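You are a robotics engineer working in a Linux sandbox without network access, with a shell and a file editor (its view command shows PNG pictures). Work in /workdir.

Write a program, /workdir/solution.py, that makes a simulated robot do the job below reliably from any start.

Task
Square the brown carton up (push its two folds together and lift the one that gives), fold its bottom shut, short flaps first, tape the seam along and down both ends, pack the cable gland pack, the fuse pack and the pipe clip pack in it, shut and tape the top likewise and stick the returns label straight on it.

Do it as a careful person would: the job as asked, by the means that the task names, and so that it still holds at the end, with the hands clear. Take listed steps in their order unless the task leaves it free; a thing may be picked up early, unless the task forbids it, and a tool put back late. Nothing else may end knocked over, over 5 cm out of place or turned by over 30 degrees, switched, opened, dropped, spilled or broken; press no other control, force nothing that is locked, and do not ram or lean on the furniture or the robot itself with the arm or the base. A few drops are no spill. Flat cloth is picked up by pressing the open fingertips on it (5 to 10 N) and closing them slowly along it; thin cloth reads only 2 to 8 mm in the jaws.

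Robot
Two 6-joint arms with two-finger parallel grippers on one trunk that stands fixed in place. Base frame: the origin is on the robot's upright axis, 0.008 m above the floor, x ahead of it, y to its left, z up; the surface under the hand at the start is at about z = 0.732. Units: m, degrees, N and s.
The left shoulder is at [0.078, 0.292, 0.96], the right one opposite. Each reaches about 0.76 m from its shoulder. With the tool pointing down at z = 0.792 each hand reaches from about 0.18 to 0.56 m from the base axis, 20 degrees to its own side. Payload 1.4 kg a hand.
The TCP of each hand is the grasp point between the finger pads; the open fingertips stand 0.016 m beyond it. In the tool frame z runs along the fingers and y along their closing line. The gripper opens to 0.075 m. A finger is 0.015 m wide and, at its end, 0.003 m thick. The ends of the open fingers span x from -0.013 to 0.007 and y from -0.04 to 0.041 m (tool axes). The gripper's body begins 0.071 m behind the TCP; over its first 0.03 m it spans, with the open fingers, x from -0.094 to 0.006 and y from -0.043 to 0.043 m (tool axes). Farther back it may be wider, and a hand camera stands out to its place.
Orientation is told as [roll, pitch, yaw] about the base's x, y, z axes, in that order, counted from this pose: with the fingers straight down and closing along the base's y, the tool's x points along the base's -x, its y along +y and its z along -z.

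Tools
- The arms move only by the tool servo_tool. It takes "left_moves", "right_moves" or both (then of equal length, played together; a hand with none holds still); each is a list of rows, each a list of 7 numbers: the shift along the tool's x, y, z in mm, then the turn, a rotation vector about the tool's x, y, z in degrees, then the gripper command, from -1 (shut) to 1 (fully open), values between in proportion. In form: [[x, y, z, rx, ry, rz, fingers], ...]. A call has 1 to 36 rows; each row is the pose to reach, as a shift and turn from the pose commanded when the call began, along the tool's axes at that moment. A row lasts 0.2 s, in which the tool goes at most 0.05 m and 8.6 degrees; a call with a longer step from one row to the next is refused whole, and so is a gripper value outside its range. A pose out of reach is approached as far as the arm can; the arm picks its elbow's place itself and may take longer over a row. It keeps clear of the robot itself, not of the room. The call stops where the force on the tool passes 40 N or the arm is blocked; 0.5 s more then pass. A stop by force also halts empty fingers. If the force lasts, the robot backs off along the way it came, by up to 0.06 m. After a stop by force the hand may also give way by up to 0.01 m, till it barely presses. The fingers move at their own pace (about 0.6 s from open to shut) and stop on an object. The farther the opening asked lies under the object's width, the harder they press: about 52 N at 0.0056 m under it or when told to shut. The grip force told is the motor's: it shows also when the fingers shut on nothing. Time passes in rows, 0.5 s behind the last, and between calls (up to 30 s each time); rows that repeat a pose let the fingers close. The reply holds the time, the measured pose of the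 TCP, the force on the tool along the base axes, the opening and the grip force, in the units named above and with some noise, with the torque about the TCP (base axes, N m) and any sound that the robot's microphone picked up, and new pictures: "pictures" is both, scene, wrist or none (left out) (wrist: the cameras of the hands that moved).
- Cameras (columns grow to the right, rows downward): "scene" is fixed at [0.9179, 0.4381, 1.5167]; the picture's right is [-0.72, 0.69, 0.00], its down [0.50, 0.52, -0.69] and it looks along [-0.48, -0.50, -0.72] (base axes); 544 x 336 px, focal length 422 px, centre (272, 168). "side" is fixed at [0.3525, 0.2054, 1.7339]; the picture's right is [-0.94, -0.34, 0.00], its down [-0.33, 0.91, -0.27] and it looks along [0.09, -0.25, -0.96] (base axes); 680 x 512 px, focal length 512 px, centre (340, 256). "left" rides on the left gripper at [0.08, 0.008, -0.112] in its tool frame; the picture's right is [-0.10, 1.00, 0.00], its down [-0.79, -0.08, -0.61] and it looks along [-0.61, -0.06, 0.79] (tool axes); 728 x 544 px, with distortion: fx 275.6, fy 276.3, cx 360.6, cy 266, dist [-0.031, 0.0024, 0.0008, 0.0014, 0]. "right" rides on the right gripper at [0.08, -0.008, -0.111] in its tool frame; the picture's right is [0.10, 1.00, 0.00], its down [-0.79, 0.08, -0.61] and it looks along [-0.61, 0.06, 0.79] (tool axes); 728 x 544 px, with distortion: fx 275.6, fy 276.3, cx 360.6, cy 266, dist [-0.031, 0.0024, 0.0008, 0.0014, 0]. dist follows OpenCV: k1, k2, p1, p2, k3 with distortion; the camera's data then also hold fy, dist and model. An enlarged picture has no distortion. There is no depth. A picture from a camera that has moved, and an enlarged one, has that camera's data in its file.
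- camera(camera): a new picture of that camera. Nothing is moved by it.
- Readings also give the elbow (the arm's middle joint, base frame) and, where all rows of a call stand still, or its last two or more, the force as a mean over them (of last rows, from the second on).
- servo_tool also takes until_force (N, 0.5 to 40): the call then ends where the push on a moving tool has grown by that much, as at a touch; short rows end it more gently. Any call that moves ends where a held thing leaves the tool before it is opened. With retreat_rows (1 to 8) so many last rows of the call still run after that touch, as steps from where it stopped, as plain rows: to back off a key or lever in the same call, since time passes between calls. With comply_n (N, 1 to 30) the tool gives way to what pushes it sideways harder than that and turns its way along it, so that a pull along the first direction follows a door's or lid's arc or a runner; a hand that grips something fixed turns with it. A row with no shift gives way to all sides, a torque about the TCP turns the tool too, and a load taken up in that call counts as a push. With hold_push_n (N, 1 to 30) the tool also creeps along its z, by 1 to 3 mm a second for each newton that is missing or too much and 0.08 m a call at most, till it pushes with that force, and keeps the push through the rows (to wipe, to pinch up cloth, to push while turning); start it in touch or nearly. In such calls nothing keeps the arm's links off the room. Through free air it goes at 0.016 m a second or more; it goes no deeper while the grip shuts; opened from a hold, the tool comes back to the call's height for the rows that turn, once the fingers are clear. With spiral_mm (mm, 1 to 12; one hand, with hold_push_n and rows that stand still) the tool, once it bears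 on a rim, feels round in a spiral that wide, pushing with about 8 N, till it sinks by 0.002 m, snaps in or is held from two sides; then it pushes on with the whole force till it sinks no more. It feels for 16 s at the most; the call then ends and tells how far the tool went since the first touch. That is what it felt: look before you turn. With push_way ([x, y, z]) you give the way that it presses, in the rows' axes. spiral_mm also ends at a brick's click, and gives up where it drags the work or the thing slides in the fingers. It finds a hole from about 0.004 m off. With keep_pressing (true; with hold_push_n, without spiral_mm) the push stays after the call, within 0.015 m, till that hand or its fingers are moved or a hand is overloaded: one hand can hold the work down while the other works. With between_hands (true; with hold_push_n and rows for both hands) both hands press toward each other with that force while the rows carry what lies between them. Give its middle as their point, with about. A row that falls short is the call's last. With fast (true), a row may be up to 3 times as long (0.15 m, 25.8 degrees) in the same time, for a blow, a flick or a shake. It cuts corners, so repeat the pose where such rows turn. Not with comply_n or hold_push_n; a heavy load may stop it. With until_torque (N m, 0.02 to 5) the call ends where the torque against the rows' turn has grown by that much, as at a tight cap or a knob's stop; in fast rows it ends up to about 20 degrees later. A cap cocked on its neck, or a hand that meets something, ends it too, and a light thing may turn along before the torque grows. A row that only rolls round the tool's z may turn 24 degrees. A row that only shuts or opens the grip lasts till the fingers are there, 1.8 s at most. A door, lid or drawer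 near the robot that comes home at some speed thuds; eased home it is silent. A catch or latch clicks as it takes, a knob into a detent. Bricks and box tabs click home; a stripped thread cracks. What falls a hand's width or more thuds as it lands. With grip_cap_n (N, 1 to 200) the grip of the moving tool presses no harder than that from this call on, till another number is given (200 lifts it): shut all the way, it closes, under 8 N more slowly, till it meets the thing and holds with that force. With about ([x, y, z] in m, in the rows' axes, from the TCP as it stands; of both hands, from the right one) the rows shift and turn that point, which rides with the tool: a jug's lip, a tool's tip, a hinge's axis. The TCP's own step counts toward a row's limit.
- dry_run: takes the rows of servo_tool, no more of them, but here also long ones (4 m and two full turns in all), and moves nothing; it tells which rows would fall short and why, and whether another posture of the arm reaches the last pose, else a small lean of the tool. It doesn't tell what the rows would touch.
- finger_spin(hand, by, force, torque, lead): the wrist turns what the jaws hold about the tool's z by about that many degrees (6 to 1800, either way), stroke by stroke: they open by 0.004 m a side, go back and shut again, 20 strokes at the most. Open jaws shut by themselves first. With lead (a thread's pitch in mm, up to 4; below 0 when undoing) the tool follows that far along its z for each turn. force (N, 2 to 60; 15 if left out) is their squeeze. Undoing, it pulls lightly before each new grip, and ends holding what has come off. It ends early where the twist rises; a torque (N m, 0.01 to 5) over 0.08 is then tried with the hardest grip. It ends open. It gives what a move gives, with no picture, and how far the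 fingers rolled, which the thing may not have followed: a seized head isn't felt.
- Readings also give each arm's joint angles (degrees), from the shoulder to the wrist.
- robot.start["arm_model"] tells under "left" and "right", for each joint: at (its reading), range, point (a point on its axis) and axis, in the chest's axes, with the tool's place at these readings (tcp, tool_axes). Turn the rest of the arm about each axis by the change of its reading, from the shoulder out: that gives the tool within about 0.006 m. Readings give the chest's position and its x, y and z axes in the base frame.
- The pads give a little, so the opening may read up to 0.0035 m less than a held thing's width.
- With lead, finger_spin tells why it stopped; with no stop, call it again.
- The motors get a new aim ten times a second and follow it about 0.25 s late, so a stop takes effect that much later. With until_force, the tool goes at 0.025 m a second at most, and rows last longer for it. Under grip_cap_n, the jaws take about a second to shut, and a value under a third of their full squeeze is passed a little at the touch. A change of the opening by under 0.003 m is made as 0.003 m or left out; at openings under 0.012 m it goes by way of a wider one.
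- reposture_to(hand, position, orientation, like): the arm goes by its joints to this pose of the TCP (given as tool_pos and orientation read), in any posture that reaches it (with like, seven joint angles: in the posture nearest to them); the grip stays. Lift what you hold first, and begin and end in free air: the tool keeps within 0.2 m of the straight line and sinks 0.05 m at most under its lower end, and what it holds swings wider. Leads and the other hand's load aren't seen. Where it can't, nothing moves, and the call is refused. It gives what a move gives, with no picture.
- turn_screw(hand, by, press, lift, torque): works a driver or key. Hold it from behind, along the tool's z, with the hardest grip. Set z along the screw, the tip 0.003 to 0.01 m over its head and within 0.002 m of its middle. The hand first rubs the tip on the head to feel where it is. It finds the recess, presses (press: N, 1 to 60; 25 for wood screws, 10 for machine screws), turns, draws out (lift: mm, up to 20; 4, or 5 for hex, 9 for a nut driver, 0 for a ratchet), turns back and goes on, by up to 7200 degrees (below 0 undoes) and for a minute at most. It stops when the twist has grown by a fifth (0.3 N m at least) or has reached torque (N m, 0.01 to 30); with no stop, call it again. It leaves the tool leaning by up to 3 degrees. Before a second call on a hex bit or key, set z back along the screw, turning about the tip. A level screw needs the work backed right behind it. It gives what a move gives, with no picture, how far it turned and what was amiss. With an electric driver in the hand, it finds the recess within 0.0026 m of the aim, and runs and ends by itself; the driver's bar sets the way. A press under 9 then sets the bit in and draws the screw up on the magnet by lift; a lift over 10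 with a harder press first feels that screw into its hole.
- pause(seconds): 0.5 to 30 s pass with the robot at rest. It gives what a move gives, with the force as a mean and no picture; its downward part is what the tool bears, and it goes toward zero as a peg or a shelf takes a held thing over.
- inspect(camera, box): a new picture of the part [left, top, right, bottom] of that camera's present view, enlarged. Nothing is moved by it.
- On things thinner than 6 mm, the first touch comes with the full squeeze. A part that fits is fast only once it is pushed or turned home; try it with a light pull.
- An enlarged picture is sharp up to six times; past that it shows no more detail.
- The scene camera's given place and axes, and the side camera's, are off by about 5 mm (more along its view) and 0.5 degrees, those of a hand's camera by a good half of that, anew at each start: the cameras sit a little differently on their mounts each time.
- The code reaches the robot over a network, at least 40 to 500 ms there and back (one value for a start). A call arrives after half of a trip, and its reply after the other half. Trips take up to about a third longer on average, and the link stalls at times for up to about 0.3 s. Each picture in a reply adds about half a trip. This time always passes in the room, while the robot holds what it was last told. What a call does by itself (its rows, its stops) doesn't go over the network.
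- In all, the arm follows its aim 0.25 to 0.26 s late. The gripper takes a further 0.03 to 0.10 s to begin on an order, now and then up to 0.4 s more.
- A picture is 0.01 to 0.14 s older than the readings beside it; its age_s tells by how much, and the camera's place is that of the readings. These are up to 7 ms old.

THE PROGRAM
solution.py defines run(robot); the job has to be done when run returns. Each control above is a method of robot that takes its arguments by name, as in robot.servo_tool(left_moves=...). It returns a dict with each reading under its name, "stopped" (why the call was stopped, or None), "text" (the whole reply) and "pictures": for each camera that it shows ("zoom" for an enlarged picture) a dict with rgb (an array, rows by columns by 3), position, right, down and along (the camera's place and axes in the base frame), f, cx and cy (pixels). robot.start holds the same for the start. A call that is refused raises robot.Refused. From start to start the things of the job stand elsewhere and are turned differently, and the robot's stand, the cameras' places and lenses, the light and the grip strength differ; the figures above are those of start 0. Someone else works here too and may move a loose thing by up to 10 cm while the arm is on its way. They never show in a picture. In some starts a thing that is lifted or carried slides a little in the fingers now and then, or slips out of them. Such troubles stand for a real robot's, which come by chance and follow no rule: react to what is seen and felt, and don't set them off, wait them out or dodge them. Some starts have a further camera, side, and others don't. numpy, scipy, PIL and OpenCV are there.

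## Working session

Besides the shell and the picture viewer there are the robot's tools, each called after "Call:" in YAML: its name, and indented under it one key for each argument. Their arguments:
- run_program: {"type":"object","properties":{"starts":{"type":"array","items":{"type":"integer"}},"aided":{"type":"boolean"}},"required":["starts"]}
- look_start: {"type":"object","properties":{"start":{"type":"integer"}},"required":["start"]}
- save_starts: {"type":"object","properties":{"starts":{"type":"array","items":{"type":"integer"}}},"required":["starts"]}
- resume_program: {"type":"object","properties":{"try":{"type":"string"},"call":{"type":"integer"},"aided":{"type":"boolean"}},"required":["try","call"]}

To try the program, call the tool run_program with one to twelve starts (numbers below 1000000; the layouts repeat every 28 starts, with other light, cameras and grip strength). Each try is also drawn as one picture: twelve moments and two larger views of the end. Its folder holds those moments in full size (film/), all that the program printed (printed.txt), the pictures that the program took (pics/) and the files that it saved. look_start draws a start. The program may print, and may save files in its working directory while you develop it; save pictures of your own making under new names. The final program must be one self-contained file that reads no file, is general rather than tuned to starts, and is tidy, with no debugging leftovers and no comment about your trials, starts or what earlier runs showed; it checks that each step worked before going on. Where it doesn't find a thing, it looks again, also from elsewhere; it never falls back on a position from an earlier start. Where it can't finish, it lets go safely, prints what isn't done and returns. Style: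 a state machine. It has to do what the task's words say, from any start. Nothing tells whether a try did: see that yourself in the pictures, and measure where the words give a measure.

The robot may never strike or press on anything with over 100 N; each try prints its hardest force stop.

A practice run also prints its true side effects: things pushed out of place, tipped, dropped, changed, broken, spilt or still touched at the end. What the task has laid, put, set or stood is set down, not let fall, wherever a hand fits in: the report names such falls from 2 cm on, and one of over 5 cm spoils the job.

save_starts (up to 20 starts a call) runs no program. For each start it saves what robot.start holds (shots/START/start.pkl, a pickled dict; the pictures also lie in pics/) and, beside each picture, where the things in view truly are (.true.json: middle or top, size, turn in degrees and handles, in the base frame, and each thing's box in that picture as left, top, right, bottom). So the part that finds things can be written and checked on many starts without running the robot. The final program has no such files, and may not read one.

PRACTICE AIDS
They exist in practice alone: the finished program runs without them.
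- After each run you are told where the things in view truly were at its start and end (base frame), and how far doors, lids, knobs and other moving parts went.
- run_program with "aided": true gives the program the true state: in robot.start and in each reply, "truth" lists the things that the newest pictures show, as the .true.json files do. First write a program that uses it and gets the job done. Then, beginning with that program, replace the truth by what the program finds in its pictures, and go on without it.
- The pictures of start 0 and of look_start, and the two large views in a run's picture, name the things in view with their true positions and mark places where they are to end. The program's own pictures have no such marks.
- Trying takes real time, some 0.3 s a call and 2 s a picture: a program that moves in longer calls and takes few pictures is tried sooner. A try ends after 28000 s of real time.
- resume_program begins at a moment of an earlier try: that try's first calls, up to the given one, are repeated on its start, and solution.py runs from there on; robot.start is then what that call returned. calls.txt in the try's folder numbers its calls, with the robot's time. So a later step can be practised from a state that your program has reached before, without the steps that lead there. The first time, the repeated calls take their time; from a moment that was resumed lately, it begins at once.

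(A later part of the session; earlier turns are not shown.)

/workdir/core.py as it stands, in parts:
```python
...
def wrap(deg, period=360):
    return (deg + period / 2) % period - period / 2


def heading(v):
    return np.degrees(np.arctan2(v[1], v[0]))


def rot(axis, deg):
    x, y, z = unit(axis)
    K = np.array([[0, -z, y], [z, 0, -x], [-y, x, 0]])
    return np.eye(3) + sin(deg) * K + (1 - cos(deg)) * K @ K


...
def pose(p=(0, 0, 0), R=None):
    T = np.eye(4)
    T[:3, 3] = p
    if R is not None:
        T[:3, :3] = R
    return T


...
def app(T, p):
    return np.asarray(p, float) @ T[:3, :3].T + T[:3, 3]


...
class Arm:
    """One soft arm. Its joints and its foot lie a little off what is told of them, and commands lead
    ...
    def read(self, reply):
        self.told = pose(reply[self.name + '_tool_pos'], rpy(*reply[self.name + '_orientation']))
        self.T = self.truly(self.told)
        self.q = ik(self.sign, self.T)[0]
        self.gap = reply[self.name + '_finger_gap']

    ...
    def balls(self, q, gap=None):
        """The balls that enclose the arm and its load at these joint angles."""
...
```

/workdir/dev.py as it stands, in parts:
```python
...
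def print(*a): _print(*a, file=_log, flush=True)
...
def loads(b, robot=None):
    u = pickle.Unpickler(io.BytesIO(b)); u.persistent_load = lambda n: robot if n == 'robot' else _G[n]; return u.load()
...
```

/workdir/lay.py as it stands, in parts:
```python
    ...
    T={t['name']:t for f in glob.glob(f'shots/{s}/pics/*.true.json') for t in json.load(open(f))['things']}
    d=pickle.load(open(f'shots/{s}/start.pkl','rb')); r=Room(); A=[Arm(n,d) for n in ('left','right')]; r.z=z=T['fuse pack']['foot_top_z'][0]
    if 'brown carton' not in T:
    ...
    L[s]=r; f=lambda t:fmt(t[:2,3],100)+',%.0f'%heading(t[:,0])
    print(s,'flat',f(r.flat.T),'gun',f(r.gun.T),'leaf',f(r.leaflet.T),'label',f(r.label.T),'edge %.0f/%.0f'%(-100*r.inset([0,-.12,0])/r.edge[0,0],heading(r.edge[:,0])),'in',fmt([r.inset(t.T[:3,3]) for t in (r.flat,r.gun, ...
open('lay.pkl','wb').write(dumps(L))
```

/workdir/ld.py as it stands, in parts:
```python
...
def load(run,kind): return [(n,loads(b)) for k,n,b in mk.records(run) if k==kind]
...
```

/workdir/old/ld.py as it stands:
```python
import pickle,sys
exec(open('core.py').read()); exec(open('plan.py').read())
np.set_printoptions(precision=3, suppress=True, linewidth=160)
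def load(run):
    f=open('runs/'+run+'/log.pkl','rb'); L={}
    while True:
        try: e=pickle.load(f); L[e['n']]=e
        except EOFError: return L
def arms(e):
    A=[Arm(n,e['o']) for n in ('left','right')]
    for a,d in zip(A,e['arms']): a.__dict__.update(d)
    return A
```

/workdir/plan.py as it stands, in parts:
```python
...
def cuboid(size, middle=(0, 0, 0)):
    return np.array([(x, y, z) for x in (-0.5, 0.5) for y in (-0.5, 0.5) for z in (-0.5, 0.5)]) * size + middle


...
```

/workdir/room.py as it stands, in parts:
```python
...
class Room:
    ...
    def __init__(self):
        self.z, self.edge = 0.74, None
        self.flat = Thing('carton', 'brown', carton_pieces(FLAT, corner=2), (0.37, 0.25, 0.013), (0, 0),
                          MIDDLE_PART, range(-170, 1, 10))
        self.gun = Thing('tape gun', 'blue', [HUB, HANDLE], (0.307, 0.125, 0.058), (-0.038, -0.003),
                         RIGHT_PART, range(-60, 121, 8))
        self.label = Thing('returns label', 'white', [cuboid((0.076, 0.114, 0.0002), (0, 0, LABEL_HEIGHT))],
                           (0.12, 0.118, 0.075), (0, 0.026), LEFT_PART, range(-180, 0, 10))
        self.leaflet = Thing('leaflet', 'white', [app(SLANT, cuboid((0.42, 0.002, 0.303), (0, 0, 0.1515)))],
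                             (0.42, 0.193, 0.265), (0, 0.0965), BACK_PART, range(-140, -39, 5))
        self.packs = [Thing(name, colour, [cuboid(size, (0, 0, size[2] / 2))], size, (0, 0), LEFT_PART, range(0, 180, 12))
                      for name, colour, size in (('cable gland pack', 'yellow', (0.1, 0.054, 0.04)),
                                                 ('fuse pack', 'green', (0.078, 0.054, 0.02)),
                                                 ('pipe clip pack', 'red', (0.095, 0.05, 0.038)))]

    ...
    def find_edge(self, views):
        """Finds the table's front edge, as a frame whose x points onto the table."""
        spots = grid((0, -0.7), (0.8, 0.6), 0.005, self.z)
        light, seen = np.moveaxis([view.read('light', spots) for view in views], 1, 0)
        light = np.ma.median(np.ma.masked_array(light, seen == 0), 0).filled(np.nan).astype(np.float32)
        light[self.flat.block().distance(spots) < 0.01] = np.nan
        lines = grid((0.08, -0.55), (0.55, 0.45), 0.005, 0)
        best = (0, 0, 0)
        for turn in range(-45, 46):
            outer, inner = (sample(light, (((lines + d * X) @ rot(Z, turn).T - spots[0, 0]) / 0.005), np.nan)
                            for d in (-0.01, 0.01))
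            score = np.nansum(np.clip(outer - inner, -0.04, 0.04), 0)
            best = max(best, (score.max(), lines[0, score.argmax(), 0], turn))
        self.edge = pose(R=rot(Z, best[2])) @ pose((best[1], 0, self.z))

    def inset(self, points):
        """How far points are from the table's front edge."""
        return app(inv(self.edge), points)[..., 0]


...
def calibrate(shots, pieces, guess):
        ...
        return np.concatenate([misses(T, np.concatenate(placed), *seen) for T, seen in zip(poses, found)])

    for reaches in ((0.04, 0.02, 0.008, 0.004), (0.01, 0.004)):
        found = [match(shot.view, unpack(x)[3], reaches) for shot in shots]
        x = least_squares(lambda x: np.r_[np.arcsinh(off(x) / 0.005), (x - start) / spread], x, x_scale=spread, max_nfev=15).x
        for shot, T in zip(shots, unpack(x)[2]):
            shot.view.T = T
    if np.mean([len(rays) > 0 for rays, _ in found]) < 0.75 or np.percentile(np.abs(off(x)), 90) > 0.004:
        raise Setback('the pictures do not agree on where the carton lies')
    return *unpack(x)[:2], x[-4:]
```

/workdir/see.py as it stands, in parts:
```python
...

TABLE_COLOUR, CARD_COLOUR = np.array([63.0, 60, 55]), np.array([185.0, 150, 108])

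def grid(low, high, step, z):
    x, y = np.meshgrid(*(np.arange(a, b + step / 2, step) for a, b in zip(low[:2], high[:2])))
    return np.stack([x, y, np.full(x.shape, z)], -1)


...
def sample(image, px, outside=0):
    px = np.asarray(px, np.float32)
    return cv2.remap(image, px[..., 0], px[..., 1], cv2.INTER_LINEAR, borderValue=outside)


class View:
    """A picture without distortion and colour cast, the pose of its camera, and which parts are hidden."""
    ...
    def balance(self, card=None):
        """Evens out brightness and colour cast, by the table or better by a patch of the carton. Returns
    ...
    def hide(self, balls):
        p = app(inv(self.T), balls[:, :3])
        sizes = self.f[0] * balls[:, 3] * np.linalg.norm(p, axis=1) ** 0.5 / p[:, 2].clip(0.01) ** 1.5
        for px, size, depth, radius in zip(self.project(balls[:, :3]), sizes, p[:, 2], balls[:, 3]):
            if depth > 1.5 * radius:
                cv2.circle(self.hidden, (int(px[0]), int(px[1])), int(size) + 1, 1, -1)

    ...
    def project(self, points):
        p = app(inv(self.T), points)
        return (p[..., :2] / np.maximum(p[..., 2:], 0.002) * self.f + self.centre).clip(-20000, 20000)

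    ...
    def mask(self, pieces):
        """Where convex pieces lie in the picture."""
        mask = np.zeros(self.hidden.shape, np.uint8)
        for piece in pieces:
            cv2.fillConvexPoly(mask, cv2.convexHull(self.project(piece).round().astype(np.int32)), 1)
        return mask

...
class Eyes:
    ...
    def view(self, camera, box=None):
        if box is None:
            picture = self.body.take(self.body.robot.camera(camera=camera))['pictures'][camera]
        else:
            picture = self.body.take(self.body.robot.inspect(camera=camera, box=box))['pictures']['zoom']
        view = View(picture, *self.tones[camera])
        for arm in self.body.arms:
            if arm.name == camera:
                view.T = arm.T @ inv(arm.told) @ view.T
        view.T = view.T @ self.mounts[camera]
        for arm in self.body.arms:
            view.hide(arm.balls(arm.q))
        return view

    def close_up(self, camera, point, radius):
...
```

```bash
cd /workdir && export OMP_NUM_THREADS=1 && cat > t.py <<'EOF'
exec(open('ld.py').read()); L=loads(open('lay.pkl','rb').read()); ims=[]
for s in (1,6,8,9,12,17,20,21,22,23,25,27):
    r=L[s]; d=pickle.load(open(f'shots/{s}/start.pkl','rb')); A=[Arm(n,d) for n in ('left','right')]; V=[]
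    for c,p in d['pictures'].items():
        v=View(p)
        for a in A: v.hide(a.balls(a.q))
        v.hidden|=v.mask([cuboid((.22,.8,.03),(0,0,.87))])
        v.balance(app(r.flat.T,cuboid((.3,.18,0)))); V.append(v)
    g=grid((-.1,-1.1),(1.1,.9),.004,r.z); o=[]
    for v in V:
        px=v.project(g); o.append(np.ma.masked_array(sample(v.rgb,px),np.repeat(sample(v.hidden,px,1)[...,None]>0,3,2)))
    im=(np.ma.median(np.ma.stack(o),0).filled(0)*1.3).clip(0,255).astype('u1'); im[np.abs(r.inset(g))<.003]=(255,0,0)
    im[(np.abs(wrap(g[...,0],.2))<.004)&(np.abs(wrap(g[...,1],.2))<.004)]=(0,255,0); im[np.abs(np.linalg.norm(g[...,:2]-[.06,-.3],axis=-1)-.486)<.002]=(0,255,255)
    im=im.transpose(1,0,2)[::-1,::-1,::-1].copy(); cv2.putText(im,str(s),(5,20),0,.7,(0,255,255),2); ims.append(im)
cv2.imwrite('v/m.png',np.vstack([np.hstack(ims[i:i+3]) for i in range(0,12,3)]))
EOF
python3 t.py
```

```text
(no output)
```

View /workdir/v/m.png

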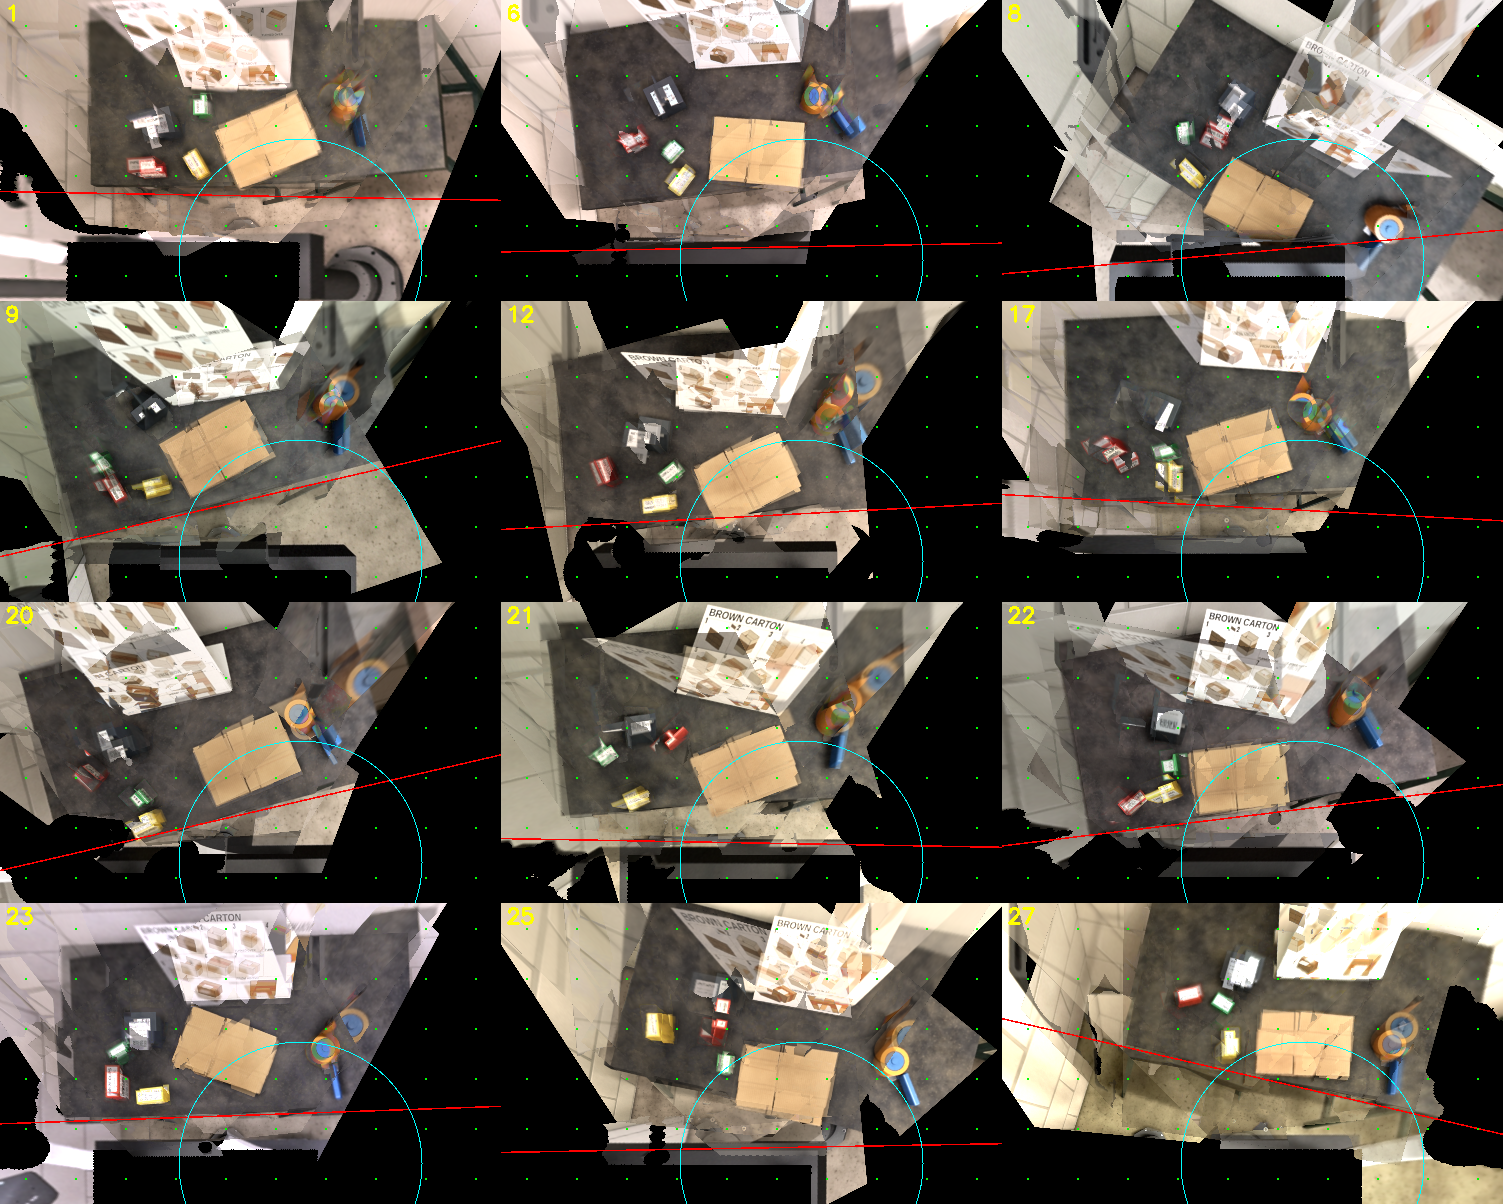

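```bash
cd /workdir && export OMP_NUM_THREADS=1 && python3 - <<'EOF'
s=open('room.py').read()
s=s.replace("""        lines = grid((0.08, -0.55), (0.55, 0.45), 0.005, 0)
        best = (0, 0, 0)
        for turn in range(-45, 46):
            outer, inner = (sample(light, (((lines + d * X) @ rot(Z, turn).T - spots[0, 0]) / 0.005), np.nan)
                            for d in (-0.01, 0.01))""","""        lines, middle = grid((-0.3, -0.4), (-0.11, 0.55), 0.005, 0), self.flat.T[:3, 3]
        best = (0, -0.15, 0)
        for turn in range(-45, 46):
            outer, inner = (sample(light, (app(pose(middle, rot(Z, turn)), lines + d * X) - spots[0, 0]) / 0.005, np.nan)
                            for d in (-0.01, 0.01))""").replace("pose(R=rot(Z, best[2])) @ pose((best[1], 0, self.z))","pose(middle, rot(Z, best[2])) @ pose(best[1] * X)")
s=s.replace("range(-60, 121, 8)","range(-64, 65, 8)")
open('room.py','w').write(s)
s=open('see.py').read()
s=s.replace("""            view.hide(arm.balls(arm.q))
""","""            view.hide(arm.balls(arm.q))
        view.hide(SHELF)
""").replace("TABLE_COLOUR, CARD","SHELF = np.array([(x, y, 0.87, 0.03) for x in (0.0, 0.04, 0.08) for y in np.linspace(-0.38, 0.38, 22)])\nTABLE_COLOUR, CARD",1)
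open('see.py','w').write(s)
s=open('lay.py').read().replace("        v.balance","        v.hide(SHELF); v.balance").replace("print(s,'flat'","print(s,'%.0f/%.0f'%(-100*r.inset([0,-.12,0])/r.edge[0,0],heading(r.edge[:,0])),f(r.gun.T)*(s==16),end='; ')\n    if 0: print(s,'flat'"); open('lay.py','w').write(s)
EOF
(python3 lay.py > v/lay.txt 2>&1 &) ; cut -c1-170 runs/017_start22/log.txt; cut -c1-170 runs/028_start22/log.txt | head -24;  cut -c1-190 runs/038_start22/log.txt | head -40; cat old/e4.py | head -30
```

```text
2  l p 372,142,743 e -1,1,0 r 0,-0,0 F -0,-1,-2 g 5 || r p 421,-261,746 e -1,-1,1 r -0,-0,-0 F -0,1,-1 g 15
3     (6, 0) wall 2.0  ('388,18,744', -83.0, 0)
3  l p 376,128,743 e 2,-6,-1 r -2,-0,-0 F 0,-5,-5 g 5 || r p 419,-245,747 e -2,6,0 r 2,0,-0 F -1,5,-5 g 15
4     (10, 0) wall 2.0  ('388,18,744', -83.0, 0)
4  l p 377,127,744 e 3,-7,-0 r -2,-0,-0 F 1,-9,-5 g 4 || r p 418,-244,747 e -3,7,1 r 2,0,-0 F -1,9,-5 g 15
5     (10, 0.02) wall 2.0  ('388,19,750', -84.0, 3)
5  l p 376,127,743 e 3,-6,-1 r -1,-0,-0 F 1,-9,-4 g 4 || r p 416,-243,770 e -5,9,3 r 2,1,-1 F -1,9,1 g 15
6     (14, 0.025) wall 2.0  ('388,19,752', -83.0, 4)
6  l p 377,126,744 e 3,-7,-0 r -2,-0,-0 F 1,-13,-4 g 4 || r p 416,-240,776 e -5,11,5 r 3,1,-1 F -1,12,1 g 14
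7     (18, 0.03) wall 17.2  ('388,18,744', -83.0, 0)
7  l p 378,125,744 e 4,-9,-0 r -2,-1,-0 F 2,-16,-3 g 4 || r p 415,-234,787 e -6,17,11 r 4,2,-1 F -2,15,-0 g 14
8 12 l p 378,119,744 e 3,-7,0 r -2,-1,-1 F 2,-13,-0 g 4 || r p 415,-246,775 e -7,9,3 r 0,1,1 F -0,11,3 g 14
8      wall 12.7  ('388,11,744', -84.0, 0)
9 20 l p 377,114,744 e 2,-6,0 r -1,-1,-1 F 1,-9,-2 g 4 || r p 415,-252,788 e -7,4,-3 r -0,2,1 F 0,7,4 g 15
9      wall 13.7  ('388,6,747', -84.0, 2)
10 35 l p 377,114,743 e -0,6,0 r 1,0,0 F 1,-10,-4 g 4 || r p 418,-246,824 e -3,-0,-4 r -1,0,1 F -0,5,2 g 15
10      wall 15.1  ('389,5,757', -83.0, 7)
11 55 l p 377,114,744 e -2,18,2 r 3,1,1 F 2,-12,-7 g 4 || r p 420,-225,862 e 3,-9,-4 r -1,-1,0 F -1,7,-2 g 25
11      wall 32.1  ('391,5,759', -82.0, 7)
12 70 l p 377,114,744 e -2,18,2 r 4,2,2 F 2,-13,-7 g 5 || r p 411,-176,880 e -1,3,-6 r -0,0,0 F -0,3,-0 g 25
12      wall 64.0  ('392,4,749', -82.0, 2)
13 90 l p 377,96,795 e 0,-12,8 r -3,-1,-1 F -0,-0,3 g 5 || r p 405,-137,887 e -2,4,-4 r 0,0,1 F -0,3,-0 g 25
13      wall 99.3  ('390,-11,772', -83.0, 14)
14 110 l p 378,99,840 e 1,-11,9 r -3,-0,-1 F 0,-1,2 g 5 || r p 400,-98,892 e -3,6,-3 r 0,0,1 F 0,2,1 g 25
14      wall 119.1  ('388,-1,797', -84.0, 26)
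15 125 l p 378,96,870 e 0,-11,8 r -2,-1,-1 F 0,0,3 g 5 || r p 396,-69,893 e -3,6,-2 r 1,1,1 F 0,2,1 g 25
15      wall 133.7  ('386,5,813', -84.0, 35)
16 140 l p 373,102,884 e -5,4,-6 r 1,1,0 F 1,-6,2 g 4 || r p 402,-54,894 e 6,-8,-1 r -0,-1,-1 F -1,10,-2 g 25
16      wall 135.0  ('382,18,820', -83.0, 39)
18 120 l p 380,104,832 e 3,-6,7 r -2,-1,-1 F 1,-2,-0 g 5 || r p 397,-72,895 e -3,4,2 r 0,-0,1 F -0,0,0 g 25
18      wall 126.5  ('391,2,797', -83.0, 23)
19 95 l p 377,96,744 e -1,1,3 r -0,0,0 F 1,-4,-4 g 5 || r p 402,-112,891 e -2,2,-2 r 0,0,0 F -0,-1,-0 g 25
19      wall 94.9  ('394,-16,746', -82.0, 1)
20 85 l p 377,96,744 e -1,1,3 r -1,1,0 F 0,-3,-5 g 5 || r p 406,-139,893 e -2,1,-0 r 0,0,0 F -0,-1,0 g 25
20      wall 83.4  ('394,-16,746', -82.0, 1)
21      wall 81.2  ('394,-17,744', -82.0, 0)
22      wall 81.2  ('394,-17,744', -82.0, 0)
choose right free 21 room 0.27 z [ 0.89  0.3  -0.34] x [ 0.3  -0.95 -0.06]
24      wall 81.2  ('394,-17,744', -82.0, 0)
25  r p 301,-37,905 e -1,1,-2 r -1,0,0 F 2,0,-1 g 18
25      wall 81.2  ('390,-18,747', -82.0, 1)
26  r p 305,-36,915 e 2,2,8 r 1,-1,-1 F 1,1,-3 g 4
26      wall 78.9 bbf=-13 ftf=2 ('390,-12,746', -82.0, 2)
27  r p 417,-57,1022 e -1,1,-0 r 0,0,0 F 1,-0,-1 g 3
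27      wall 78.0  ('315,-76,872', -73.0, 66)
28  r p 377,-89,1005 e 3,4,2 r 1,-1,0 F 0,0,-1 g 3
28      wall 76.8  ('271,-107,859', -70.0, 67)
29  r p 468,-56,963 e 2,3,1 r 0,-1,0 F 1,0,-1 g 28
29      wall 76.3  ('317,-91,869', -70.0, 90)
30  r p 446,-79,1024 e -1,0,-2 r -0,0,0 F -1,-0,2 g 60
30      wall 76.3 ftf=2 ('317,-91,869', -70.0, 90)
[ 0.393 -0.081  0.869] -70.10456866523435
choose left free 26 room 0.56 z [ 0.17 -0.3  -0.94] x [-0.47  0.81 -0.34]
choose right free 15 room 0.14 z [ 0.09  0.49 -0.87] x [-0.48 -0.74 -0.47]
33 0 l p 354,30,970 e 0,3,-1 r 1,0,0 F -0,-0,-0 g 0 || r p 433,-191,969 e 0,-1,-2 r -0,-0,-0 F -0,-0,1 g 1
33      wall 76.3 lbf=2 rbf=2 ('317,-91,869', -70.0, 90)
34 15 l p 358,16,969 e 0,2,-1 r 0,0,0 F 0,-2,-1 g 0 || r p 430,-181,969 e 3,-4,-1 r -1,-1,-1 F -1,2,-1 g 1
34      wall 76.5 ftf=1 lbf=13 rbf=10 ('318,-88,869', -71.0, 90)
35 30 l p 365,4,965 e 2,3,-1 r 1,0,0 F 1,-3,-2 g 0 || r p 425,-165,967 e 2,-1,2 r -0,-1,-0 F -1,3,-2 g 1
35      wall 67.8 bbf=-4 fbf=-6 lbf=20 rbf=15 ('287,-108,869', -52.0, 90)
36 45 l p 373,-15,961 e 6,-5,4 r -1,-1,0 F 1,-3,-5 g 0 || r p 412,-151,953 e -7,2,-5 r -0,2,-0 F -1,2,-1 g 1
[ 0.393 -0.081  0.869] -70.10456866523435
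choose right free 33 room 0.09 z [ 0.25  0.43 -0.87] x [-0.43 -0.75 -0.5 ]
choose left free 28 room -0.06 z [ 0.3  -0.17 -0.94] x [-0.69 -0.71 -0.09]
33      wall 76.3  ('317,-91,869', -70.0, 90)
35     0.5 wall 89.4 bbf=-1 fbf=-1 lbf=95 rbf=101 ('323,-106,869', -73.0, 90)
36      wall 87.0 bbf=-1 fbf=-1 lbf=51 rbf=50 ('323,-110,869', -71.0, 90)
38     0.5 wall 87.7 bbf=-1 fbf=-1 lbf=91 rbf=103 ('323,-110,869', -72.0, 90)
39      wall 87.0 bbf=-1 fbf=-1 lbf=52 rbf=58 ('326,-111,869', -69.0, 90)
41     30 wall 87.7 bbf=-2 fbf=-1 lbf=94 rbf=105 ('327,-111,869', -70.0, 90)
42      wall 87.0 bbf=-1 fbf=-2 lbf=56 rbf=62 ('328,-113,869', -68.0, 90)
44     30 wall 87.5 bbf=-2 fbf=-2 lbf=95 rbf=105 ('328,-113,869', -68.0, 90)
45      wall 87.0 bbf=-1 fbf=-2 lbf=56 rbf=62 ('329,-115,869', -67.0, 90)
47     0.5 wall 87.4 bbf=-2 fbf=-2 lbf=132 rbf=130 ('329,-114,869', -68.0, 90)
48      wall 87.1 bbf=-1 fbf=-2 lbf=72 rbf=72 ('327,-111,869', -68.0, 90)
50     0.5 wall 87.1 bbf=-2 fbf=-1 lbf=135 rbf=132 ('325,-113,869', -68.0, 90)
51      wall 87.4 bbf=-1 fbf=-1 lbf=77 rbf=76 ('326,-111,869', -69.0, 90)
53     30 wall 87.0 bbf=-1 fbf=-1 lbf=136 rbf=132 ('324,-112,869', -69.0, 90)
54      wall 87.4 bbf=-1 fbf=-1 lbf=82 rbf=79 ('323,-109,869', -70.0, 90)
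56     30 wall 87.1 bbf=-1 fbf=-1 lbf=138 rbf=133 ('322,-111,869', -70.0, 90)
57      wall 87.4 bbf=-1 fbf=-1 lbf=84 rbf=80 ('322,-108,869', -70.0, 90)
58      wall 87.4 bbf=-1 fbf=-1 lbf=84 rbf=80 ('322,-108,869', -70.0, 90)
def run(robot):
    b = Bot(robot)
    b.move(right=pose([0.5, -0.55, 0.92], rpy(0, -30, 10))); b.cam('right')
    print(b.truth['blue tape gun'])
    G = gun_frame(b); H = grip(20, -0.085, True, 0.02)
    up = lambda T, h: pose([0, 0, h]) @ T
    print(ik('right', G @ H))
    b.move(right=jpath('right', b.cmd['right'], up(G @ H, 0.09))); b.cam('right')
    b.move(right=up(G @ H, -0.004), v=0.1); b.rep('', ['right'])
    b.move(gr=0, hold=5); b.rep('', ['right']); b.cam('right')
    b.move(right=up(G @ H, 0.12), v=0.1, hold=3); b.rep('', ['right']); b.cam('right'); print(b.fresh.get('blue tape gun'))
    C = carton_frame(b); t = rot(Z, 100) @ X
    p = app(C, [0.22, 0.01, 0.013 + 0.0115])
    b.move(right=jpath('right', b.cmd['right'], gun_at(p + 0.08 * Z, t, -20) @ H), left=pose([0.4, 0.25, 0.95], rpy(0, -40, -50)), hold=3); b.rep('', ['right']); b.cam('right'); print(b.fresh.get('blue tape gun'))
    b.cam('scene')
```

```bash
cd /workdir && ls && cat v/lay.txt | tail -40
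```

```text
cal.pkl
cal2.py
cal3.py
chk.py
core.py
dev.py
fake.py
job0.py
job1.py
job9.py
last.sh
lay.pkl
lay.py
ld.py
log.pkl
log.txt
map1.py
map2.py
mk.py
mont.py
old
p1.py
pics
plan.py
room.py
runs
see.py
shots
show.sh
solution.py
start0
t.py
top.py
v
viz.py
```

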